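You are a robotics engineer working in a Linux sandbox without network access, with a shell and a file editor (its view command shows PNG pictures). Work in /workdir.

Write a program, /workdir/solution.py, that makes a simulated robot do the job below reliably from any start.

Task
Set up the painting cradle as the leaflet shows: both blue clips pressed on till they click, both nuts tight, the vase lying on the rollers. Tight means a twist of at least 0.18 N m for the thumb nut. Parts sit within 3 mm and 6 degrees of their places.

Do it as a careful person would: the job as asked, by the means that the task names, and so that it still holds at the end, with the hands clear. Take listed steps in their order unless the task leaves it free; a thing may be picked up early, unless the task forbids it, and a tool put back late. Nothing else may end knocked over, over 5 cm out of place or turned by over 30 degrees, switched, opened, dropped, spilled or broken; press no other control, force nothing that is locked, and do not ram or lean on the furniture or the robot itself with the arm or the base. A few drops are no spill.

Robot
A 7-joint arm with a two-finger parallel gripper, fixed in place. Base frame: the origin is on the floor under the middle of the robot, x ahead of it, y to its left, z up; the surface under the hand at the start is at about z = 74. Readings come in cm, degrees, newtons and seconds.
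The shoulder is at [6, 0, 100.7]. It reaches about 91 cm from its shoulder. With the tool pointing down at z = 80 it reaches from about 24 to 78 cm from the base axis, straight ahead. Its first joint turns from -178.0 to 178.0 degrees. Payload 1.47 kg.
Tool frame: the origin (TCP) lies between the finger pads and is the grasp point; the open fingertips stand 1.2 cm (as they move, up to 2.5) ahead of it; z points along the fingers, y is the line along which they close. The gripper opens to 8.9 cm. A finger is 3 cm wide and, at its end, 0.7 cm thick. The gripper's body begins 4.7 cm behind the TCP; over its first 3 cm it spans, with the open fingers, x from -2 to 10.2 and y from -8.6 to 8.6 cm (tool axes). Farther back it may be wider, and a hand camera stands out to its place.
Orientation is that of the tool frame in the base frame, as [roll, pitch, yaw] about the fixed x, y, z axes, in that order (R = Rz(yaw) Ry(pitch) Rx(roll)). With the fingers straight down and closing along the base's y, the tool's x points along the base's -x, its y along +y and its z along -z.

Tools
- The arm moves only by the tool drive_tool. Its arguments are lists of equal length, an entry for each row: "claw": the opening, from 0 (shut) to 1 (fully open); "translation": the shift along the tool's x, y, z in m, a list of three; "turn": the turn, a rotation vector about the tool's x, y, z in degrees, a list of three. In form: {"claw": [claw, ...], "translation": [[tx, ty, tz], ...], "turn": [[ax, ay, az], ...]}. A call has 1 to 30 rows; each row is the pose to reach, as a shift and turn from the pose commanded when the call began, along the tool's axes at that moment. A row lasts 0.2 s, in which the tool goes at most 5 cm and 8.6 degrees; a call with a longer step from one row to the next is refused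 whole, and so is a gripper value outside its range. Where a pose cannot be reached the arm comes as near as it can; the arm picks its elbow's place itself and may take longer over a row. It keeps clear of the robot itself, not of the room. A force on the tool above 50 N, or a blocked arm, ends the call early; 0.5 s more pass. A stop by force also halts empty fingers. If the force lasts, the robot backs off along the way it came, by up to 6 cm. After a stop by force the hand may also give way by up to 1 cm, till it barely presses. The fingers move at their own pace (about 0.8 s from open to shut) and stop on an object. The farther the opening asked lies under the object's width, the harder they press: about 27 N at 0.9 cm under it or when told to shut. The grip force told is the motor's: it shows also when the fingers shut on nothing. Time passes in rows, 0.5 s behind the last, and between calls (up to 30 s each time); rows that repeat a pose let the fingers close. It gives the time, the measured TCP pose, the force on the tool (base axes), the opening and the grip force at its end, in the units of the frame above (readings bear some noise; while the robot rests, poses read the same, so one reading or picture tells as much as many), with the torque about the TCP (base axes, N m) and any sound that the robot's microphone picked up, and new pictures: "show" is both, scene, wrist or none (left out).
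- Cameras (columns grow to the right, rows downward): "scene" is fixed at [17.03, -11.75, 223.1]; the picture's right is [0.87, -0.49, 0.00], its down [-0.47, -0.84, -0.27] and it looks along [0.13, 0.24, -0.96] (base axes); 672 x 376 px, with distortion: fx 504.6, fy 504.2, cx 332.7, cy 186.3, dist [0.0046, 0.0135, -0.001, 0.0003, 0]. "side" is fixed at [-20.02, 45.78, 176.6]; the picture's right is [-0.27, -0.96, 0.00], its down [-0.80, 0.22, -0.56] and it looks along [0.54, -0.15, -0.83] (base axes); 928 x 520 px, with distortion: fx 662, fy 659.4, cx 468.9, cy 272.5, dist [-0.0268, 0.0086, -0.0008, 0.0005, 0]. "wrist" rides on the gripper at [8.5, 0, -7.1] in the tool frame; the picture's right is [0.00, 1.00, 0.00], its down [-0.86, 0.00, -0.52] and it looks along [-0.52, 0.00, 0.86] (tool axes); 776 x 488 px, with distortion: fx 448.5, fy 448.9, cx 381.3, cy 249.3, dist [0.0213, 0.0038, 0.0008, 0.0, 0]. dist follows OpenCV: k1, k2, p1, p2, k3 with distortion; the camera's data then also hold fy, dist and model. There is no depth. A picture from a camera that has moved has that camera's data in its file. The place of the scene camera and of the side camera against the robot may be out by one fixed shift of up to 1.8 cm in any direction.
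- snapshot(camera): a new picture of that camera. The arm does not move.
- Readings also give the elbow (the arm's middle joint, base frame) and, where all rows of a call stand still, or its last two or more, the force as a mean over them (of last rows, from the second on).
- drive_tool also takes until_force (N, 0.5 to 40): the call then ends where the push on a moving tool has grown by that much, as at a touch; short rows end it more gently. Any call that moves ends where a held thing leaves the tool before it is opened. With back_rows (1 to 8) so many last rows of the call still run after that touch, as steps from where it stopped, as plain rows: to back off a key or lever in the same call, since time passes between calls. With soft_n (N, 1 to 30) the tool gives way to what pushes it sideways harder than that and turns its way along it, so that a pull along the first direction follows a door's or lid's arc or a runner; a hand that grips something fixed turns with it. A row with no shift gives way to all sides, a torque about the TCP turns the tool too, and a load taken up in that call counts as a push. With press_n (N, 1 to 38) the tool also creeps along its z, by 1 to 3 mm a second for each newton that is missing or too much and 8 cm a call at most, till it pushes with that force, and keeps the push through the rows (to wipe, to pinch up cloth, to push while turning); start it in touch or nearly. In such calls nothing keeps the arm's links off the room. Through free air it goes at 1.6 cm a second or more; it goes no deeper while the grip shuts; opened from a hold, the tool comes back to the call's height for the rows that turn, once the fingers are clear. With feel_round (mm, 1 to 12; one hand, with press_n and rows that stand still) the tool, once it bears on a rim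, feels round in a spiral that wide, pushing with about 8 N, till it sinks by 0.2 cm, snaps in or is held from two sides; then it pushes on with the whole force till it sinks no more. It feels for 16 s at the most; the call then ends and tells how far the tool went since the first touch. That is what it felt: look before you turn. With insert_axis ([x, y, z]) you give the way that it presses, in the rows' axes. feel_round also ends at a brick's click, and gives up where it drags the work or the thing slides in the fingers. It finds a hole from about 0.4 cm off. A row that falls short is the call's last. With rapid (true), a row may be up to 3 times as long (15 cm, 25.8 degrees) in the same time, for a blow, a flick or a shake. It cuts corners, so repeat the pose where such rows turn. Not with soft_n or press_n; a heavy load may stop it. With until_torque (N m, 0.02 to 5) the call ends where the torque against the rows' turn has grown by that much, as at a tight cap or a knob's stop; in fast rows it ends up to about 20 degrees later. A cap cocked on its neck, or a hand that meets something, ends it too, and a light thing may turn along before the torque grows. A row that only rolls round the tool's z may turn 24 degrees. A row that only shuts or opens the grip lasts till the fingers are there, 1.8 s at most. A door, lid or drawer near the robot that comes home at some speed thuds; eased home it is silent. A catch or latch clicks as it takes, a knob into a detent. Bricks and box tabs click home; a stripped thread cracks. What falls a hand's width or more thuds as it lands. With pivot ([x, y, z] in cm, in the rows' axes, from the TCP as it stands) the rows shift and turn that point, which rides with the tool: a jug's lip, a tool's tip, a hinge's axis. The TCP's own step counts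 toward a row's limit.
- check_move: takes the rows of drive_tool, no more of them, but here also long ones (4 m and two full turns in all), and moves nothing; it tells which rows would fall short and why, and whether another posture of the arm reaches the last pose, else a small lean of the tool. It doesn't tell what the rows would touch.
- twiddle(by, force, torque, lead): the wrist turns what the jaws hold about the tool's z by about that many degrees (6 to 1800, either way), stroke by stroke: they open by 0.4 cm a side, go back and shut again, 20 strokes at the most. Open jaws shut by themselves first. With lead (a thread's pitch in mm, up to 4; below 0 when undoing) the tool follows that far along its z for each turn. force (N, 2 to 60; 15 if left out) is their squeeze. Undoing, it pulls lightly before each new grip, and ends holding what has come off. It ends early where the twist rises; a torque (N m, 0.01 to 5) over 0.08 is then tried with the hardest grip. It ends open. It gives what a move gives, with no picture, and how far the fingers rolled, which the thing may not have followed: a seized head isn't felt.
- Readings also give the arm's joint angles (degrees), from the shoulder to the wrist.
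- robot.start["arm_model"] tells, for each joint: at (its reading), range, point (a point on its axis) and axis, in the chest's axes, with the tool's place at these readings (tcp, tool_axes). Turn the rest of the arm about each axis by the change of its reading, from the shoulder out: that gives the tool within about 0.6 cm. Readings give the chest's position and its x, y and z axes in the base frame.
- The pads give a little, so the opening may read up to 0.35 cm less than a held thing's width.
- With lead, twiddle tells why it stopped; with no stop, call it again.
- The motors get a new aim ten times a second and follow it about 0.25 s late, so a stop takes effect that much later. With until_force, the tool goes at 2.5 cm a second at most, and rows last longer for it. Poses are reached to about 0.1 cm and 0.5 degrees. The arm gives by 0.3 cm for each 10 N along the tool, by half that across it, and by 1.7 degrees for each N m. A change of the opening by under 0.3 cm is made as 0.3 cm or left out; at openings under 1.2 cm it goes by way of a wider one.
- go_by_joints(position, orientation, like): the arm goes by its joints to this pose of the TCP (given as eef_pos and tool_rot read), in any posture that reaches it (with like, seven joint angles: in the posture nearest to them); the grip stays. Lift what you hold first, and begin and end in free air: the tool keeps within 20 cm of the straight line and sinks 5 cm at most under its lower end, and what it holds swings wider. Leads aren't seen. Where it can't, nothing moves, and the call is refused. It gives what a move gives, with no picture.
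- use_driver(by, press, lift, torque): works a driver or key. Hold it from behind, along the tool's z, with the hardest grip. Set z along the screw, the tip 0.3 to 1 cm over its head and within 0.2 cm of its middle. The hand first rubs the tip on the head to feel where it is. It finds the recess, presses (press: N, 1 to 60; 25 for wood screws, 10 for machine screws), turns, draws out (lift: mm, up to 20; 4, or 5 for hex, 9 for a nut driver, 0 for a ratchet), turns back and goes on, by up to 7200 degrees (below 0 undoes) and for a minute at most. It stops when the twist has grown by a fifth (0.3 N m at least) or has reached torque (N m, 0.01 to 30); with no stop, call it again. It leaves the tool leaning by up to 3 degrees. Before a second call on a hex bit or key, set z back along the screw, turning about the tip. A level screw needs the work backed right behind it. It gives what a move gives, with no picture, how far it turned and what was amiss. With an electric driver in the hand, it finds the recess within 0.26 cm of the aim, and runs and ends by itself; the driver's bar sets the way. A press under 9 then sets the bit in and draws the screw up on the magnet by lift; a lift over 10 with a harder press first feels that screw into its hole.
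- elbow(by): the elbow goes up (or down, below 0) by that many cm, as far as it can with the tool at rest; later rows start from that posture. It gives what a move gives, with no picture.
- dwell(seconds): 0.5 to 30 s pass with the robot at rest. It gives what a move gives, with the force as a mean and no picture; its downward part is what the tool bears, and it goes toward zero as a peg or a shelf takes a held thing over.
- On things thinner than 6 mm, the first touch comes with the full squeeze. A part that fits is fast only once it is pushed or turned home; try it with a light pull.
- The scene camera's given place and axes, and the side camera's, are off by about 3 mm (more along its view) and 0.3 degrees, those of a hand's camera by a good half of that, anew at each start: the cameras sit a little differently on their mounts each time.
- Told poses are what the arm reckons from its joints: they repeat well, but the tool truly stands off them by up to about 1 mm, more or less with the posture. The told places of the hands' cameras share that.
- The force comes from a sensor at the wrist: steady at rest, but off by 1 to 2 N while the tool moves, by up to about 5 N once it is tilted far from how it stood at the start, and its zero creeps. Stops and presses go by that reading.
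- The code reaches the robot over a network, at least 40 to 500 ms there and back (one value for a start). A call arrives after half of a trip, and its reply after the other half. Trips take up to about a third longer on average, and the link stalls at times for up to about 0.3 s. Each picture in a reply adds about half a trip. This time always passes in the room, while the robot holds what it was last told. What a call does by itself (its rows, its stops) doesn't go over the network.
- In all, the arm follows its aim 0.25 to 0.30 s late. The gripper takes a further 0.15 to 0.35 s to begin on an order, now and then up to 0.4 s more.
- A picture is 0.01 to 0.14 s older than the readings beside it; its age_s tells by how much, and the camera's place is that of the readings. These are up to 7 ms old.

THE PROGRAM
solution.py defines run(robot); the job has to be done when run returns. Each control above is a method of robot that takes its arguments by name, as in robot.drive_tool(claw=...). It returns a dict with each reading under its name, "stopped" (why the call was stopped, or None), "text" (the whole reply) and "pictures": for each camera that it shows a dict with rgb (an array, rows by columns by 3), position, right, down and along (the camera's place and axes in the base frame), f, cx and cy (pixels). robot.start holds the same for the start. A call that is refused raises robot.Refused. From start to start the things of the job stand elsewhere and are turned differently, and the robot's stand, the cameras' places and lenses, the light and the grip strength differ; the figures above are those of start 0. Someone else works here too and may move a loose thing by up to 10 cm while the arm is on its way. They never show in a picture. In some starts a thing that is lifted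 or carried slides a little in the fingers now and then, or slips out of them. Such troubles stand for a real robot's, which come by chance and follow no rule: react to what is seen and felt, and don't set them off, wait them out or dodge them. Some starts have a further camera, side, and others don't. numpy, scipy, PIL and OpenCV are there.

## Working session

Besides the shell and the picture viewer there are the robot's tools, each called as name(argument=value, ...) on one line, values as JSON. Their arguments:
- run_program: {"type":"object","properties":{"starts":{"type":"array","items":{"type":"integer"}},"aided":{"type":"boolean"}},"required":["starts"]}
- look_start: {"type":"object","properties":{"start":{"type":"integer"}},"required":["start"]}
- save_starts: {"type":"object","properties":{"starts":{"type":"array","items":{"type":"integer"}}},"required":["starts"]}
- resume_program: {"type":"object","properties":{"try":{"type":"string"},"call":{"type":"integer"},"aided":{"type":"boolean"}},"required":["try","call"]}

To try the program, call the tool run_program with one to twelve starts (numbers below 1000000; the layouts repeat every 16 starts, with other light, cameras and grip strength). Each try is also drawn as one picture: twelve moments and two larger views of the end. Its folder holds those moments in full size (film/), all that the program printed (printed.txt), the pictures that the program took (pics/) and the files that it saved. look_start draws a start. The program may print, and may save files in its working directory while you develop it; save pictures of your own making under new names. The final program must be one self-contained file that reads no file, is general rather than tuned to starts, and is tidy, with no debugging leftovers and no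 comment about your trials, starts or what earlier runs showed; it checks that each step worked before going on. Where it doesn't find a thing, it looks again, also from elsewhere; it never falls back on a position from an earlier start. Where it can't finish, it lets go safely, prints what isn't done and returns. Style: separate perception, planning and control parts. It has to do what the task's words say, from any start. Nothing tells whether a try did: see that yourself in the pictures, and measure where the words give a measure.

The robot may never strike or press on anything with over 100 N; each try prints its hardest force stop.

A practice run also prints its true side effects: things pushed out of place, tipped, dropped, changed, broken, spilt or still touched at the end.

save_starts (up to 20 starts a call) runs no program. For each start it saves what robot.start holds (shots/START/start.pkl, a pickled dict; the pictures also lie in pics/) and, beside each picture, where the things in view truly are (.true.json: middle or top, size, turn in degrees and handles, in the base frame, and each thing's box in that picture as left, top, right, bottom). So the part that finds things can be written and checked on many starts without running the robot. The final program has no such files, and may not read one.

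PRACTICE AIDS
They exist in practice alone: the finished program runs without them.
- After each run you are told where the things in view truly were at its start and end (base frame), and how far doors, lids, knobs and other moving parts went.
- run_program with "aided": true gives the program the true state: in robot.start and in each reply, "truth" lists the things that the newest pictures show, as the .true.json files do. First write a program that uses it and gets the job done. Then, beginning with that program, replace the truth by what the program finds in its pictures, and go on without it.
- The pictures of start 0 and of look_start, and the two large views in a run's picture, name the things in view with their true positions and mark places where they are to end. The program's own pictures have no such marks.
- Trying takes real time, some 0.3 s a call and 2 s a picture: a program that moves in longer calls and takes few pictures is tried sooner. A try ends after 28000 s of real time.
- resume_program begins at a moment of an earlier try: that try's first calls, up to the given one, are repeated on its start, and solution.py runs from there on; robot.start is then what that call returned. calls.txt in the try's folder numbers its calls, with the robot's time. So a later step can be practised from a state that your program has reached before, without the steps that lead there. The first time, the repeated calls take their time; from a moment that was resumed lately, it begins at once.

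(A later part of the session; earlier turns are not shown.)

```bash
cd /workdir; wc -l src/*.py; cat src/50_planning.py
```

```text
   234 src/10_geometry.py
   355 src/20_models.py
   230 src/30_view.py
   204 src/40_scene.py
   174 src/45_fallen.py
   476 src/50_planning.py
   158 src/60_control.py
   166 src/65_scout.py
   272 src/70_job.py
  2269 total
# ======================================================================
# Planning: reach, grasps, routes
# ======================================================================

def posture(poses):
    """How the arm takes tool poses with its elbow up.

    Returns the strain, which is infinite out of reach, the places of wrist and elbow, and
    whether the wrist is bent back, or so nearly straight that it may be.
    """
    x, z = poses[..., :3, 0], poses[..., :3, 2]
    neck = poses[..., :3, 3] - WRIST_BACK * z - SHOULDER
    offset = ahead = unit(np.cross(z, np.cross(UP, neck)))
    side = np.cross(z, ahead)
    for _ in range(3):
        wrist = neck - WRIST_ASIDE * offset
        reach, out = norm(wrist, axis=-1), unit(wrist * [1, 1, 0])
        bend = np.arccos(np.clip((FOREARM ** 2 + reach ** 2 - UPPER_ARM ** 2) / (2 * FOREARM * reach), -1, 1))
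        slope = (np.arcsin(wrist[..., 2] / reach) - bend)[..., None]
        fifth = out * np.cos(slope - FOREARM_KINK) + UP * np.sin(slope - FOREARM_KINK)
        along, across = dot(fifth, ahead), dot(fifth, side)
        swing = np.arctan(across * along / (along ** 2 + 0.05))[..., None]
        offset = ahead * np.cos(swing) + side * np.sin(swing)
    roll = np.degrees(np.arccos(np.clip(dot(x, offset), -1, 1)))
    twist = np.abs(across) / np.sqrt(along ** 2 + 0.03)
    strain = 0.25 * excess(reach, 60) + 0.15 * excess(24, reach) + 0.002 * roll + 0.02 * excess(roll, 120) + twist ** 2
    within = (reach < 63.8) & (reach > 16) & (roll < 155) & (twist < 1.4)
    elbow = wrist - FOREARM * (out * np.cos(slope) + UP * np.sin(slope))
    return np.where(within, strain, np.inf), wrist + SHOULDER, elbow + SHOULDER, along < 0.15


def hand_room(poses, opening, solids):
    """The least room that fingers and hand have at each pose, beyond what they need."""
    balls = hand_balls(opening)
    need = balls[:, 3] + np.where(balls[:, 3] < 0.7, 0.08, 0.6)
    return (solids.distance(apply(poses, balls[:, :3])) - need).min(axis=-1)


def arm_strain(poses, world):
    """The strain of each pose; infinite also where the forearm would meet something."""
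    strain, wrist, elbow, _ = posture(poses)
    links = np.stack([wrist + share * (elbow - wrist) for share in (0, 0.2, 0.4, 0.6)], axis=-2)
    solids = sum((thing.solids for thing in world.of(LEAFLET)), world.table.solids)
    if links[..., 2].min(initial=np.inf) < world.table.z + 23:
        solids += world.solids(without=world.of(LEAFLET)).grown(3.5)
    return np.where(solids.distance(links).min(axis=-1) > 6.5, strain, np.inf)


def lean(pose):
    """How far the tool leans from straight down."""
    return np.degrees(np.arccos(np.clip(-pose[..., 2, 2], -1, 1)))


TILTS = (0, 5, 10, 15, 20, 25, 30, 35, 40, 45, 50, 55)
DIPS = (2.2, 1.35, 1.15, 0.7, 0.45, 0.3)    # how far the fingers' lowest corner goes under the held point
BACK_OFF, CLEAR_LIFT, HOVER = 7.0, 3.0, 2.6
TRAVEL_HEIGHT, CARRY_STEP = 14.0, 1.6


def grasps(part, hold):
    """Poses of the tool in the part's frame, with what each costs, the cheapest first."""
    poses = equivalents(part.kind, part.pose) if part.kind.axis is not None else part.pose[None]
    pose = poses[np.argmin(np.abs(poses[:, 2, hold.across]) - 0.1 * poses[:, 2] @ [*hold.point, 1])]
    line = pose[:3, hold.across]
    if abs(line[2]) > 0.72:
        return np.zeros((0, 4, 4)), np.zeros(0)
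    spot = frame(*apply(pose, hold.point), heading(line) - 90, roll=np.degrees(np.arcsin(line[2])))
    spot, found = inv(pose) @ spot @ HAND_DOWN, {}
    for tilt, sign, flip, dip in itertools.product(TILTS, (1, -1), (0, 180), DIPS):
        sin, cos = np.sin(np.radians(tilt)), np.cos(np.radians(tilt))
        corner = 0.0 if dip > 1.2 else min(tilt / 25, 1.0)      # how much the pad's corner has to do
        bite = 1.5 if dip > 1.5 else (dip - 1.5 * (1 - corner) * sin) / (cos + corner * sin)
        if bite > 0.28 and (dip != 1.35 or tilt > 30):
            tool = spot @ frame(pitch=sign * tilt) @ frame(sign * corner * (1.5 - bite), yaw=flip)
            blind = dot(tool[:3, 0], np.subtract(hold.point, part.kind.middle) * [1, 1, 0]) < -1
            cost = hold.cost + 0.012 * tilt + 0.7 * (1.5 - bite) + 0.3 * blind
            found[sign * tilt, flip, dip] = cost, tool @ frame(z=bite - fingertip(hold.width))
    costs, tools = map(np.array, zip(*sorted(found.values(), key=lambda grasp: grasp[0])))
    palm = hand_balls(hold.width)[hand_balls(hold.width)[:, 3] > 1.0]
    free = (part.kind.solids.distance(apply(tools, palm[:, :3])) > palm[:, 3] + 0.2).all(axis=1)
    return tools[free], costs[free]


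def end_costs(poses, most_lean, width, extras, rise, world):
    """What it costs to take or leave a part at each tool pose, and the best opening for it."""
    costs, chosen = np.where(lean(poses) <= most_lean, 0.0, np.inf), np.zeros(poses.shape[:-2])
    for way in (poses, poses @ frame(z=-BACK_OFF), shifted(poses, z=rise)):
        left = np.isfinite(costs)
        costs[left] = np.maximum(costs[left], arm_strain(way[left], world))
    for failed in world.failed:
        alike = dot(poses[..., :3, :3], failed[:3, :3]).min(axis=-1) > np.cos(np.radians(20))
        costs += 1.0 * (alike & (norm(poses[..., :3, 3] - failed[:3, 3], axis=-1) < 2))
    left = np.isfinite(costs)
    if left.any():
        solids = world.obstacles().near(poses[left][0, :3, 3], 38)
        lifted = np.full(costs.shape, -1.0)
        lifted[left] = hand_room(poses[left], width, solids)
        left = lifted > 0
        costs[~left], poses = np.inf, poses[left]
    if left.any():
        lifted = np.min([hand_room(shifted(poses, z=z), width, solids) for z in (rise / 2, rise)], axis=0)
        openings, crowding = np.minimum(width + np.array(extras), FULL_OPENING), []
        for rank, opening in enumerate(openings):
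            ways = [poses @ frame(z=fingertip(width) - fingertip(opening) - z) for z in (0, 2.5, 5, BACK_OFF)]
            room = np.min([lifted] + [hand_room(way, opening, solids) for way in ways], axis=0)
            crowding.append(np.where(room > 0, 0.3 * rank + 0.5 * excess(1.0, room), np.inf))
        costs[left] += np.min(crowding, axis=0)
        chosen[left] = openings[np.argmin(crowding, axis=0)]
    return costs, chosen


@dataclass
class Transfer:
    """How to bring a part from where it lies to a goal."""
    cost: float
    part: Part
    source: np.ndarray      # the part's pose, among its equivalents
    goal: np.ndarray
    grasp: np.ndarray       # the tool in the part's frame
    width: float
    opening: float
    release: float
    lift: float             # how far it has to go straight up to be free
    step: Step = None       # None where the part is only moved about on the table
    towed: list = ()        # the things that slide along with it; it is not lifted then


def lift_needed(part, world):
    """How far a part has to go straight up: a little, or right off the stud that it hangs on."""
    tips = apply(world.base.pose, [(x, STUD_Y, STUD_TOP) for x in (-STUD_X, STUD_X)])
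    if any(part.solids.hide(tip + 5 * UP, (tip - STUD_TOP * UP)[None])[0] for tip in tips):
        return max(CLEAR_LIFT, tips[0, 2] + HOVER - part.corners[:, 2].min())
    return CLEAR_LIFT


def plan_transfer(part, goal, world, step=None):
    """The best grasp that suits both the part's place and its goal, or None. Goals may be several at one spot."""
    sources, goals = equivalents(part.kind, part.pose), equivalents(part.kind, goal)
    rise, most_lean = (step.travel + HOVER, step.most_lean) if step else (CLEAR_LIFT, 75.0)
    world, lift, best = world.changed(gone=[part]), lift_needed(part, world), None
    most_cost = np.inf
    for hold in part.kind.holds:
        if step and hold.across != 1:
            continue
        all_tools, all_costs = grasps(part, hold)
        for first in range(0, len(all_tools), 16):
            if all_costs[first] > most_cost:
                break
            tools, costs = all_tools[first:first + 16, None], all_costs[first:first + 16]
            starts, ends = sources @ tools, goals @ tools
            take, opening = end_costs(starts, 75.0, hold.width, (2.6, 1.4, 0.8), lift, world)
            take += 3 * np.abs(starts[..., 2, 1])
            usable = (costs + take.min(axis=1) < most_cost)[:, None]
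            leave, release = end_costs(ends, np.where(usable, most_lean, -1), hold.width, (1.4, 0.6), rise, world)
            facing = dot(ends[..., :3, 0], unit((ends[..., :3, 3] - world.base.middle) * [1, 1, 0]))
            leave += 3 * np.abs(ends[..., 2, 1]) + (0.012 * lean(ends) + 0.2 * (1 - facing)) * bool(step)
            costs = costs + take.min(axis=1) + leave.min(axis=1)
            if costs.min() < most_cost:
                g, most_cost = costs.argmin(), costs.min()
                i, j = take[g].argmin(), leave[g].argmin()
                best = Transfer(most_cost, part, sources[i], goals[j], tools[g, 0], hold.width,
                                opening[g, i], release[g, j], lift, step)
    return best


def placings(kind, stance, spot):
    """A part's poses in a stance on a spot of the table, turned this way and that."""
    turns = (0, 45, -45, 90, 180, 135, -135, -90)[:8 if stance is not AS_LAID_OUT else 1 if kind.axis == 2 else 4]
    return np.array([kind.resting(stance, spot, heading(spot - SHOULDER) + turn) for turn in turns])


def free_spots(world, part, stance, count=3):
    """Bare spots of the table in easy reach that have room for a part in a stance, the best first."""
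    xs, ys = (np.arange(-half, half, 2.0) for half in world.table.half)
    spots, kind = apply(world.table.pose, box(xs, ys, [0.0])), part.kind
    radius = norm(spots[:, :2] - SHOULDER[:2], axis=1)
    size = np.abs(apply(stance, kind.corners - kind.middle)[:, :2]).max()
    room = world.solids().distance(spots + 0.5 * UP) - size
    tall = sum((thing.solids for thing in world.of(LEAFLET) + world.of(VASE)), NOTHING).distance(spots + 9 * UP)
    costs = 0.5 * norm(spots - part.middle, axis=1) + 8 * excess(6, room) + 4 * excess(14, tall) + 3 * excess(radius, 62)
    costs[~world.table.holds(spots, size + 5) | (radius < 32) | (room < 1.5)] = np.inf
    for _ in range(count):
        if np.isfinite(costs.min()):
            spot = spots[costs.argmin()]
            costs[norm(spots - spot, axis=1) < 8] = np.inf
            yield spot


def plan_setting_down(transfer, pose, world):
    """Turns a transfer whose part is held at this pose into one to a bare spot."""
    part = Part(transfer.part.kind, pose)
    for stance in part.kind.stances:
        for spot in free_spots(world, part, stance, 6):
            goals = equivalents(part.kind, placings(part.kind, stance, spot))
            ends = goals @ transfer.grasp
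            costs, releases = end_costs(ends, 75.0, transfer.width, (1.4, 0.6), CLEAR_LIFT, world)
            best = np.argmin(costs + 3 * np.abs(ends[:, 2, 1]))
            if np.isfinite(costs[best]):
                return replace(transfer, goal=goals[best], release=releases[best], step=None, towed=())
    raise Trouble(f"no bare spot for the {part.kind.name}")


def plan_regrasp(part, step, world):
    """Brings a part to a spot from where it can go to its place, or at least into a handier stance.

    A small part that has to be turned over may be let go a little above the table, for the fingers' sake.
    """
    if not plan_transfer(part, part.pose, world):
        return None
    kind = part.kind
    falls = (0, 0.6, 1.3) if kind in (NUT, CLIP) else (0,)

    def leads_on(place, spot, rank):
        new = Part(kind, place)
        after = world.changed([part], [new])
        if rank == 0:
            return plan_transfer(new, world.base.pose @ step.place, after, step)
        return plan_transfer(new, shifted(placings(kind, kind.stances[rank - 1], spot), z=falls[-1]), after)

    for rank, stance in enumerate(kind.stances):
        for spot in free_spots(world, part, stance):
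            places = np.array([place for place in placings(kind, stance, spot) if leads_on(place, spot, rank)])
            for fall in falls if len(places) else ():
                if transfer := plan_transfer(part, shifted(places, z=fall), world):
                    return transfer
    return None


def plan_removal(part, world, keep_off=()):
    """Takes a part that is in the way to a bare spot, well away from some poses."""
    for stance in part.kind.stances:
        for spot in free_spots(world, part, stance, 5):
            if all(gap(frame(*spot), pose) > 15 for pose in keep_off):
                if transfer := plan_transfer(part, placings(part.kind, stance, spot), world):
                    return transfer
    return None


def plan_tow(cheek, step, world):
    """Slides the cheeks' holder a little, by one cheek, to where the hand gets at them all."""
    group = [thing for thing in world.of(CHEEK_TRAY) + world.of(CHEEK) if gap(thing.pose, cheek.pose) < 7]
    if len(group) < 3 or any(thing.tilt_from(AS_LAID_OUT) > 5 for thing in group):
        return None
    others = world.changed(gone=group).solids()
    for length, angle in itertools.product((2.5, 4.0), range(0, 360, 30)):
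        shift = frame(yaw=angle)[:3, 0] * length
        moved = [Part(thing.kind, shifted(thing.pose, *shift)) for thing in group]
        skin = np.vstack([apply(thing.pose, thing.kind.skin) for thing in moved])
        after = world.changed(group, moved)
        if (others.distance(skin).min() > 0.5 and world.table.holds(skin, 1.0).all()
                and all(plan_transfer(thing, world.base.pose @ step.place, after, step) for thing in after.of(CHEEK))):
            empty = world.changed(gone=[thing for thing in group if thing is not cheek])
            transfer = plan_transfer(cheek, world.base.pose @ step.place, world, step)
            if np.isfinite(arm_strain(shifted(transfer.source @ transfer.grasp, *shift), empty)):
                return replace(transfer, goal=shifted(transfer.source, *shift), step=None, release=transfer.opening,
                               towed=[thing for thing in group if thing is not cheek])
    return None


@dataclass
class Shove:
    """A level push with the shut fingers."""
    part: Part
    start: np.ndarray       # of the tool
    shift: np.ndarray


def plan_shove(part, world):
    """Pushes a part that cannot be gripped where it lies into the open and into easy reach."""
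    others, skin = world.changed(gone=[part]), apply(part.pose, part.kind.skin)
    things, obstacles, choices = others.solids() + BOARD.at(world.base.pose), others.obstacles(), []
    for length, angle in itertools.product((3.0, 6.0, 10.0), range(0, 360, 15)):
        shift = frame(yaw=angle)[:3, 0] * length
        rooms = things.distance(skin + np.linspace(0, 1, 8)[:, None, None] * shift).min(axis=1)
        radius = norm((part.middle + shift - SHOULDER)[:2])
        if rooms.min() > min(rooms[0], 0) - 0.2 and world.table.holds(part.middle + shift, 6):
            choices.append((0.15 * length - min(rooms[-1], 5) + 0.4 * excess(abs(radius - 46), 14), shift))
    balls, here = hand_balls(0), polar(frame(*part.middle) @ HAND_DOWN)
    tools = np.array([from_polar(*here[:3], 0, tilt, roll) for tilt in (0, 20, 40) for roll in range(-135, 136, 15)])
    tools[:, :2, 3] -= fingertip(0) * tools[:, :2, 2]
    lowest = (apply(tools, balls[:, :3])[..., 2] - balls[:, 3]).min(axis=1)
    tools[:, 2, 3] += max(skin[:, 2].min() + 0.35, part.middle[2] - 0.6) - lowest
    for _, shift in sorted(choices, key=lambda choice: choice[0]):
        starts = tools.copy()
        while (close := hand_room(starts, 0, part.solids) < 0.4).any():
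            starts[close, :3, 3] -= 0.4 * unit(shift)
        way = np.array([shifted(starts, *offset) for offset in (*np.linspace(0, shift, 5), 2 * UP, 5 * UP)])
        costs = arm_strain(way, world).max(axis=0) + np.abs(starts[:, :3, 0] @ unit(shift)) + 0.02 * lean(starts)
        costs[(hand_room(way, 0, obstacles).min(axis=0) < 0) | (hand_room(way[-2:], 0, part.solids).min(axis=0) < 0)] = np.inf
        if np.isfinite(costs.min()):
            return Shove(part, starts[costs.argmin()], shift + 0.6 * unit(shift))
    return None


def plan_step(step, world):
    """The next move towards a step: of its part to its place, or one that prepares for that; or None."""
    board = BOARD.at(world.base.pose)
    strays = [thing for thing in world.things
              if thing.kind.holds and board.distance(thing.middle * [1, 1, 0] + world.base.pose[2, 3] * UP) < 0.5]
    for stray in strays:
        if stray.kind is not step.kind and (transfer := plan_removal(stray, world)):
            return transfer
    goal = world.base.pose @ step.place
    parts = [stray for stray in strays if stray.kind is step.kind] or world.of(step.kind)
    direct = [transfer for part in parts if (transfer := plan_transfer(part, goal, world, step))]
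    if direct:
        best = min(direct, key=lambda transfer: transfer.cost)
        stuck = step.kind is CHEEK and len(direct) < len(parts)
        return stuck and plan_tow(best.part, step, world) or best
    for part in parts:
        if transfer := plan_regrasp(part, step, world):
            return transfer
    for part, other in itertools.product(parts, world.things):
        if other.kind.holds and other is not part and min(gap(other.pose, part.pose), gap(other.pose, goal)) < 22:
            cleared = world.changed(gone=[other])
            if plan_transfer(part, goal, cleared, step) or plan_regrasp(part, step, cleared):
                if transfer := plan_removal(other, world, [part.pose, goal]):
                    return transfer
    for part in parts + strays:
        if (part in strays or not plan_transfer(part, part.pose, world) or part.tilt_from(AS_LAID_OUT) > 10) and (
                shove := plan_shove(part, world)):
            return shove
    return None


def polar(pose):
    """A tool pose as bearing, radius, height, its lean (two numbers) and its roll."""
    arm = pose[:3, 3] - SHOULDER
    local = inv(frame(yaw=heading(arm)) @ HAND_DOWN) @ pose
    tilt = unit(np.cross(UP, local[:3, 2])) * lean(pose)
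    roll = heading((inv(nudge([0, 0, 0, *tilt])) @ local)[:3, 0])
    return np.array([heading(arm), norm(arm[:2]), pose[2, 3], tilt[0], tilt[1], roll])


def from_polar(bearing, radius, z, tilt_x=0.0, tilt_y=0.0, roll=0.0):
    place = frame(*SHOULDER[:2], z, bearing) @ frame(radius)
    return place @ HAND_DOWN @ nudge([0, 0, 0, tilt_x, tilt_y, 0]) @ frame(yaw=roll)


def aloft(pose, world):
    """A pose high above the table, on the same bearing, at which the upper arm stands nearly upright."""
    return from_polar(polar(pose)[0], 49, world.table.z + 34)


def sweep(start, end, step=3.0):
    """Poses between two polar ones, each a row apart."""
    change = end - start
    length = norm([np.radians(change[0]) * max(start[1], end[1]), change[1], change[2]])
    turn = abs(change[0] - change[5]) + norm(change[3:5]) + 0.3 * abs(change[5])
    count = int(np.ceil(max(length / step, turn / 7.5, 1e-6)))
    return [from_polar(*(start + change * k / count)) for k in range(1, count + 1)]


def course(start, end, step=3.0):
    """A sweep on which a wrist that has to bend the other way does so in the arm's plane and without rolling."""
    stops = [np.array(start), np.array(end)]
    order = int(posture(from_polar(*start))[3]) - int(posture(from_polar(*end))[3])
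    if order:
        bent, plain = stops[::order]
        stops[1:1] = [np.r_[(bent + share * (plain - bent))[:3], 0, keep * bent[4], bent[5]]
                      for share, keep in ((0.1, 1), (0.5, 0))][::order]
    return [pose for a, b in itertools.pairwise(stops) for pose in sweep(a, b, step)]


class Passage:
    """What the tool, with its load, has to keep clear of between two poses.

    load is the held part in the tool's frame, and roll tells roughly how far the wrist is wound up.
    """

    def __init__(self, start, end, opening, world, load, roll):
        self.ends, self.opening, self.world = np.array([start, end]), opening, world
        self.first, self.last = polar(start), polar(end)
        self.first[5] = roll + wrap(self.first[5] - roll)
        self.solids = world.obstacles()
        self.skin = apply(load.pose, load.kind.skin) if load else np.zeros((1, 3))
        self.spare = np.minimum(self.room(self.ends) - 0.3, [[0.1], [1.6 if load else 0.1]])

    def room(self, poses):
        """The room that the hand has at each pose, and that of the load."""
        return np.array([hand_room(poses, self.opening, self.solids),
                         self.solids.distance(apply(poses, self.skin)).min(axis=-1)])

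    def lack(self, poses):
        """How much more room each pose should have; less is asked for near the ends."""
        away = norm(poses[:, None, :2, 3] - self.ends[:, :2, 3], axis=2)
        wanted = np.minimum((self.spare[:, None] + 0.15 * away).min(axis=2), [[1.8], [HOVER]])
        return (wanted - self.room(poses)).max(axis=0)


def high_route(passage):
    """Up, across and down. From a cramped start, the way up may be one that the arm seems not to reach."""
    first, last, world, ends = passage.first, passage.last, passage.world, passage.ends

    @lru_cache(maxsize=None)
    def leg(a, b, doubtful=False):
        poses = np.array(course(a, b))
        reached = np.isfinite(arm_strain(poses, world))
        return list(poses) if (reached[-1] if doubtful else reached.all()) and (passage.lack(poses) <= 0).all() else None

    def over(end, height, radius, leaning, doubtful):
        """The via above one end, with the leg between the two."""
        for aside in (0, 3, -3, 7, -7):
            via = (end[0] + aside, np.clip(end[1], 30, radius), max(end[2], height), *end[3:5] * leaning,
                   np.clip(end[5], -150, 150))
            if way := leg(tuple(end), via, doubtful) if end is first else leg(via, tuple(end)):
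                return via, way
        return None

    lowest = min(apply(ends, np.r_[passage.skin, [[0, 0, 2.5]]])[..., 2].min(axis=1) - ends[:, 2, 3])
    floor = world.table.z - lowest + TRAVEL_HEIGHT
    cramped = not np.isfinite(arm_strain(ends[0], world))
    choices = itertools.product(floor + np.arange(0, 44, 3), (99, 66, 58, 50, 42), (1, 0.5, 0), {cramped, True})
    for choice in sorted(choices, key=lambda c: c[0] - 0.25 * min(c[1], 70) - 3 * c[2] + 100 * c[3]):
        if (up := over(first, *choice)) and (down := over(last, *choice)) and (across := leg(up[0], down[0])):
            return up[1] + up[1][-1:] + across + across[-1:] + down[1]
    raise Trouble("no free way for the arm")


def low_route(passage):
    """A way for a load that stays just above what it passes, over bare table where it can; or None."""
    world, (start, end) = passage.world, passage.ends
    line = np.array([start] + course(passage.first, passage.last, CARRY_STEP))
    share = np.linspace(0, 1, len(line))[:, None]
    aside = np.cross(UP, end[:3, 3] - start[:3, 3]) * np.sin(np.pi * share)
    best, least = None, np.inf
    for bulge in (0, 0.12, -0.12, 0.25, -0.25, 0.4, -0.4):
        poses = line.copy()
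        poses[:, :3, 3] += bulge * aside
        poses[1:-1, 2, 3] += world.table.z + CLEAR_LIFT - apply(poses[1:-1], passage.skin)[..., 2].min(axis=1)
        tight = np.arange(len(poses))
        while len(tight := tight[(passage.lack(poses[tight]) > 0) & (poses[tight, 2, 3] < world.table.z + 45)]):
            poses[tight, 2, 3] += 0.7
        apart = excess(np.abs(share - share.T) * (len(poses) - 1), 1)
        poses[:, 2, 3] = (poses[:, 2, 3] - CARRY_STEP * apart).max(axis=1)
        load = apply(poses, passage.skin)
        ground = load.mean(axis=1) * [1, 1, 0] + UP * (world.table.z + 0.5)
        risk = load[..., 2].min(axis=1) - world.table.z + 20 * ~world.table.holds(ground, 6)
        risk += 3 * excess(3, BOARD.at(world.base.pose).distance(ground))
        cost = (risk[1:] + 2) @ (norm(np.diff(poses[:, :3, 3], axis=0), axis=1) + 0.1)
        if cost < least and np.isfinite(arm_strain(poses, world)).all() and (passage.lack(poses) <= 0).all():
            best, least = poses, cost
    if best is None:
        return None
    return [pose for a, b in itertools.pairwise([start, *best, end]) for pose in straight(a, b, 2.4, 8.0)]


def plan_route(start, end, opening, world, load=None, roll=0.0):
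    """A load goes low, so that it has not far to fall, if all else on the table is accounted for."""
    passage = Passage(start, end, opening, world, load, roll)
    return load and len(world.missing()) <= 1 and low_route(passage) or high_route(passage)


def plan_look(world, mount, target, distance, roll=0.0, slant=0.0, side=0.0):
    """A free tool pose whose camera sees the target from a distance.

    It comes as near as it can to the wanted roll of the hand, the slant of the view, and
    the side that the camera looks from, counted from the robot's side.
    """
    bearing, poses, costs = heading(target - SHOULDER), [], []
    for far, turn, tip, around in itertools.product((1, 1.25, 1.5), (0, 30, -30, 60, -60), (0, 15, -15, 30, 45),
                                                    (0, 40, -40, 80, -80)):
        aim = frame(*target, bearing + side + around) @ frame(pitch=-slant - tip) @ frame(yaw=-side - around)
        poses.append(aim @ frame(z=far * distance, yaw=-90 - roll - turn, roll=180) @ inv(mount))
        costs.append(4 * (far - 1) + 0.015 * abs(turn) + 0.03 * abs(tip) + 0.005 * abs(around))
    poses = np.array(poses)
    costs += arm_strain(poses, world) + np.where(hand_room(poses, FULL_OPENING, world.obstacles()) > 3, 0, np.inf)
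    if not np.isfinite(costs.min()):
        raise Trouble("no place to look from")
    return poses[costs.argmin()]


def plan_press(clip, world):
    """The tool's pose at which the tips of the shut fingers touch the middle of a clip's top."""
    top = shifted(equivalents(CLIP, clip.pose), z=CLIP.corners[:, 2].max() + fingertip(0)) @ HAND_DOWN
    return top[np.argmin(arm_strain(top, world))]
```

```bash
cd /workdir; cat src/60_control.py src/65_scout.py
```

```text
# ======================================================================
# Control: the arm and its camera
# ======================================================================

SQUEEZE, FIRM_SQUEEZE = 0.4, 0.9    # with the lighter one, a part that slips is not flung away


class Slipped(Trouble):
    """The held part has left the fingers."""


class Arm:
    """Moves the tool through poses in the base frame and keeps the newest readings."""

    def __init__(self, robot):
        self.robot, self.opening = robot, FULL_OPENING
        self.grip = None        # the width of what the fingers hold
        self.load = None        # the part that they took, in the tool's frame
        self.snaps = 0          # how many have been heard
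        self.read(robot.start)

    def call(self, control, **arguments):
        try:
            reply = getattr(self.robot, control)(**arguments)
        except self.robot.Refused as refusal:
            raise Trouble(f"the robot refused: {refusal}") from refusal
        self.snaps += any(line.startswith("heard") and "snap" in line for line in reply["text"].splitlines())
        return reply

    def read(self, reply, aim=None):
        """Takes in a reply. Rows count from the commanded pose, which the readings scatter about."""
        roll, pitch, yaw = reply["tool_rot"]
        self.pose = frame(*reply["eef_pos"], yaw, pitch, roll)
        self.width, self.grip_force, self.stopped = reply["gripper_width"], reply["gripper_force"], reply["stopped"]
        self.joints, self.elbow = reply["joint angles"], np.array(reply["elbow"])
        on_aim = aim is not None and not self.stopped and self.is_at(aim, 0.2)
        self.aim = aim @ nudge(0.3 * difference(aim, self.pose)) if on_aim else self.pose

    def is_at(self, pose, tolerance):
        miss = difference(self.pose, pose)
        return norm(miss[:3]) < tolerance and norm(miss[3:]) < 4 * tolerance

    def has(self, width):
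        """Whether the fingers press on something about this wide."""
        return self.grip_force > 2 and abs(self.width - width) < 0.5

    def drive(self, poses, **options):
        rows = np.array([difference(self.aim, pose) for pose in poses])
        reply = self.call("drive_tool", claw=[float(np.clip(self.opening / FULL_OPENING, 0, 1))] * len(rows),
                          translation=(rows[:, :3] / 100).tolist(), turn=rows[:, 3:].tolist(), **options)
        self.read(reply, None if "press_n" in options else poses[-1])
        if self.grip and (not self.has(self.grip) or "left the tool" in (self.stopped or "")):
            self.grip = None
            raise Slipped("the part has left the fingers")

    def follow(self, poses):
        """Goes through free air. If something stops it, it goes back a little the way it came."""
        way = [self.aim, *poses]
        for chunk in np.array_split(np.array(poses + poses[-1:]), len(poses) // 26 + 1):
            self.drive(chunk)
            if not self.stopped and not self.is_at(chunk[-1], 0.25):
                self.drive(straight(self.aim, chunk[-1])[:30])
            if self.stopped or not self.is_at(chunk[-1], 1.0):
                reason = self.stopped or "out of reach"
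                here = np.argmin([norm(difference(self.pose, pose)) for pose in way])
                self.drive(straight(self.aim, way[max(here - 3, 0)], 2.0)[:30])
                raise Trouble(f"the arm did not get there ({reason})")

    def move(self, pose, step=3.0):
        self.follow(straight(self.aim, pose, step))

    def go(self, pose, world):
        """Goes to a pose; an empty hand gets there with the shoulder unwound."""
        for _ in range(2):
            if self.wound_up():
                self.unwind(world)
            self.travel(pose, world)
            if not self.wound_up():
                break

    def wound_up(self):
        """Whether the first and third joint have turned against each other, towards their ends."""
        return not self.load and abs(self.joints[2]) > 95

    def unwind(self, world):
        self.travel(aloft(self.aim, world), world)
        place, turn = self.aim[:3, 3], Rotation.from_matrix(self.aim[:3, :3]).as_euler("xyz", degrees=True)
        like = [float(heading(place - SHOULDER)), 0, 0, self.joints[3], 0, *self.joints[5:]]
        self.read(self.call("go_by_joints", position=place.tolist(), orientation=turn.tolist(), like=like))

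    def travel(self, pose, world):
        """Goes to a pose by a way that keeps clear of all that is known, and keeps the elbow up."""
        opening = self.grip or max(self.width, self.opening)
        try:
            route = plan_route(self.aim, pose, opening, world, self.load, self.joints[6])
        except Trouble:
            if self.aim[2, 3] > world.table.z + 28:
                raise
            self.probe(shifted(self.aim, z=6), 8)
            route = plan_route(self.aim, pose, opening, world, self.load, self.joints[6])
        self.follow(route)
        self.raise_elbow()

    def raise_elbow(self):
        if self.elbow[2] < posture(self.pose)[2][2] - 4:
            self.read(self.call("elbow", by=30), self.aim)

    def probe(self, pose, force, step=0.3):
        """Goes towards a pose till it meets a force; tells whether it did."""
        step = max(step, norm(pose[:3, 3] - self.aim[:3, 3]) / 28)
        self.drive(straight(self.aim, pose, step), until_force=force)
        return bool(self.stopped)

    def feel_in(self, force, width):
        """Presses straight down and feels round, width millimetres wide, for the way in."""
        self.drive([self.aim] * 3, press_n=force, feel_round=width, insert_axis=(-UP @ self.aim[:3, :3]).tolist())

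    def open(self, opening):
        self.opening, self.grip, self.load = min(opening, FULL_OPENING), None, None
        self.drive([self.aim])

    def close_on(self, width):
        self.open(width - SQUEEZE)
        if self.grip_force < 8:
            self.open(width - SQUEEZE - 0.3)
        if not self.has(width):
            raise Trouble("the fingers did not close on the part")
        self.grip = width

    def twiddle(self, by, **options):
        """Turns what is between the fingers; tells how far they rolled."""
        reply = self.call("twiddle", by=by, **options)
        self.read(reply)
        self.opening, self.grip, self.load = self.width, None, None
        return abs(reply["fingers rolled"])


class Camera:
    """The hand's camera, with what has been learnt of its light and its mount."""

    def __init__(self, arm):
        self.arm, self.light, self.error = arm, Light(), np.zeros(6)
        self.mount = inv(arm.pose) @ View(arm.robot.start["pictures"]["wrist"], self.light).told

    def looks_down_on(self, point):
        """From low down, tops glare and a fit is too uncertain."""
        return unit((self.arm.pose @ self.mount)[:3, 3] - point)[2] > 0.45

    def picture(self):
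        return self.arm.call("snapshot", camera="wrist")["pictures"]["wrist"]

    def view(self, picture=None):
        blind = finger_solids(round(self.arm.width, 1)).grown(0.15).at(self.arm.pose)
        return View(picture or self.picture(), self.light, self.error, blind)


# ======================================================================
# The job: looking about
# ======================================================================

OVERVIEW = (38.0, 125.0, 0.0, 45.0, 0.0)
TABLE_SPOTS = [(-42, -10), (-42, 12), (-20, 12), (-20, -12), (0, -12), (20, -12), (20, 12), (42, 12), (42, -10)]


class Missing(Exception):
    """A thing cannot be found, however the camera looks for it."""


class Scout:
    """Takes the camera about and keeps the world up to date."""

    def __init__(self, arm, camera):
        self.arm, self.camera, self.world = arm, camera, None

    def look(self, wishes):
        """Views from as many of the wanted places as the arm gets to; see plan_look."""
        views = []
        for wish in wishes:
            try:
                self.arm.opening = FULL_OPENING
                self.arm.go(plan_look(self.world, self.camera.mount, **wish), self.world)
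                views.append(self.camera.view())
            except Trouble as trouble:
                print(f"a view is left out: {trouble}")
        if len(views) < 2:
            raise Trouble("the camera does not get to see enough")
        return views

    def look_round(self, target, distance=28, slant=35):
        return self.look(dict(target=target, distance=distance, roll=roll, slant=slant * (roll != 0), side=180 - roll)
                         for roll in (115, 42, 0, -42, -115))

    def scan(self, distance, **wishes):
        return self.look(dict(target=apply(self.world.table.pose, [x, y, 0]), distance=distance, **wishes)
                         for x, y in TABLE_SPOTS)

    def overview(self):
        """Finds the table and the leaflet from high above, near the robot."""
        arm, camera = self.arm, self.camera
        arm.move(shifted(arm.pose, z=max(118 - arm.pose[2, 3], 0.1)))
        start = polar(arm.aim)
        start[5] = arm.joints[6] + wrap(start[5] - arm.joints[6])
        arm.follow(sweep(start, np.r_[start[0], OVERVIEW]))
        arm.raise_elbow()
        picture = camera.picture()
        camera.light = measure_light(picture)
        views = [camera.view(picture)]
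        for aside in (0, -30, 30, 0):
            middle = find_table(views, TABLE_HEIGHT).pose[:3, 3]
            arm.follow(sweep(polar(arm.aim), np.r_[heading(middle - SHOULDER) + aside, OVERVIEW]))
            views.append(camera.view())
        self.world = World(find_table(views, TABLE_HEIGHT))
        self.world.things += find(LEAFLET, 1, views, self.world)
        return views

    def find_base(self, views):
        """Finds the base, measures it from close by and learns the camera's error from that."""
        world = self.world
        for attempt in range(3):
            found = find(BASE, 1, views, replace(world, base=None, done=[]))
            if found:
                world.base, = found
                close = self.look_round(apply(world.base.pose, [0, 0, BASE_TOP]), 30, 25)
                blockers = world.solids(without=[world.base])
                self.camera.error, world.base = calibrate(world.base, close, blockers)
                if refit(world.base, close, blockers, 0.2).score > GOOD_SCORE:
                    return close
            views = self.scan(50, slant=15 * attempt)
        raise Missing("the cradle's base is nowhere to be seen")

    def survey(self):
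        views = self.overview()
        close, world = self.find_base(views), self.world
        for view in views:
            view.pose = view.told @ nudge(self.camera.error)
        views += self.scan(44)
        world.table = find_table(views, world.base.pose[2, 3])
        world.things = [refit(leaflet, views + close, NOTHING) for leaflet in world.things]
        take_stock(world, views)
        if world.missing():
            take_stock(world, views + self.scan(36, slant=25))

    def look_for(self, kind, spot, last=None):
        """Looks round a spot for a part in any pose, and sees how the things near it stand now."""
        world, spot = self.world, np.r_[spot[:2], self.world.table.z + 1.5]
        views = self.look_round(spot)
        review(world, views)
        take_stock(world, views, (CHEEK_TRAY, ROLLER_TRAY))
        return find_fallen(kind, views, world, spot, last), views

    def sightings(self, kind, last):
        """Looks for a part where it was last, then wherever its colour shows, then from other sides."""
        world = self.world
        if last:
            part, views = self.look_for(kind, last.middle, last)
            yield part
            for spot in itertools.islice(colour_spots(kind, views, world), 2):
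                yield self.look_for(kind, spot)[0]
        for wishes in (dict(slant=20), dict(slant=30, roll=90, side=90)):
            views = self.scan(36, **wishes)
            for spot in itertools.islice(colour_spots(kind, views, world), 3):
                yield self.look_for(kind, spot)[0]
            yield from find(kind, 1, views, world)

    def search(self, kind, last=None):
        """Finds a missing part. A weak sighting, or one that has misled before, counts only if none is better."""
        best, most = None, -np.inf
        for part in filter(None, self.sightings(kind, last)):
            doubts = sum(norm(pose[:3, 3] - part.middle) < 3 for pose in self.world.failed)
            if (merit := certainty(part) + 0.2 * part.confirmed - 0.15 * doubts) > most:
                best, most = part, merit
            if most > 0.07:
                break
        if not best:
            raise Missing(f"the {kind.name} is nowhere to be seen")
        self.world.things.append(best)

    def account_for(self, kind):
        """Finds what has gone missing, and makes sure that a part of this kind is at hand."""
        world = self.world
        if world.base.score < LEAST_SCORE:
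            self.find_base(self.look_round(world.base.middle, 40, 25))
        for _ in range(4):
            if world.lost:
                if world.lost[0].kind.holds and world.lost[0].kind in world.missing():
                    self.search(world.lost[0].kind, world.lost[0])
                world.lost.pop(0)
        if not world.of(kind):
            self.search(kind)

    def inspect(self, steps, views):
        """Sees whether the parts of these steps sit in their places. One that is seen not to is loose again."""
        world = self.world
        base = refit(world.base, views, world.screens(without=[world.base]), 0.5)
        world.base = base if base.score > GOOD_SCORE else world.base
        for step in steps:
            meant = world.fitted(step)
            blockers = world.screens(without=[step])
            seen = fit_in_place(meant, views, blockers)
            if step.kind is CUP:
                seen = right_way_round(seen, views, blockers)
            if certainty(seen) > 0 and not seen.sits_as(meant):
                world.done.remove(step)
                world.things.append(replace(seen, confirmed=True))
            elif seen.score < LEAST_SCORE and seen.shown > 100:
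                world.done.remove(step)
                world.lost.append(meant)

    def check(self, step):
        """After a part is let go: a glance, and a close look from all sides if that leaves a doubt.

        The rollers and the vase always get the close look, as nothing centres them lengthwise.
        """
        world, meant = self.world, self.world.fitted(step)
        if step.kind not in (ROLLER, VASE):
            views = [self.camera.view()]
            seen = refit(meant, views, world.screens(without=[step]), 0.5)
            if seen.score > GOOD_SCORE and seen.miss(meant) < 0.3 and (step.kind is not CUP or cup_hollow(seen, views) > 0):
                return
        self.inspect([step], self.look_round(meant.middle))
```

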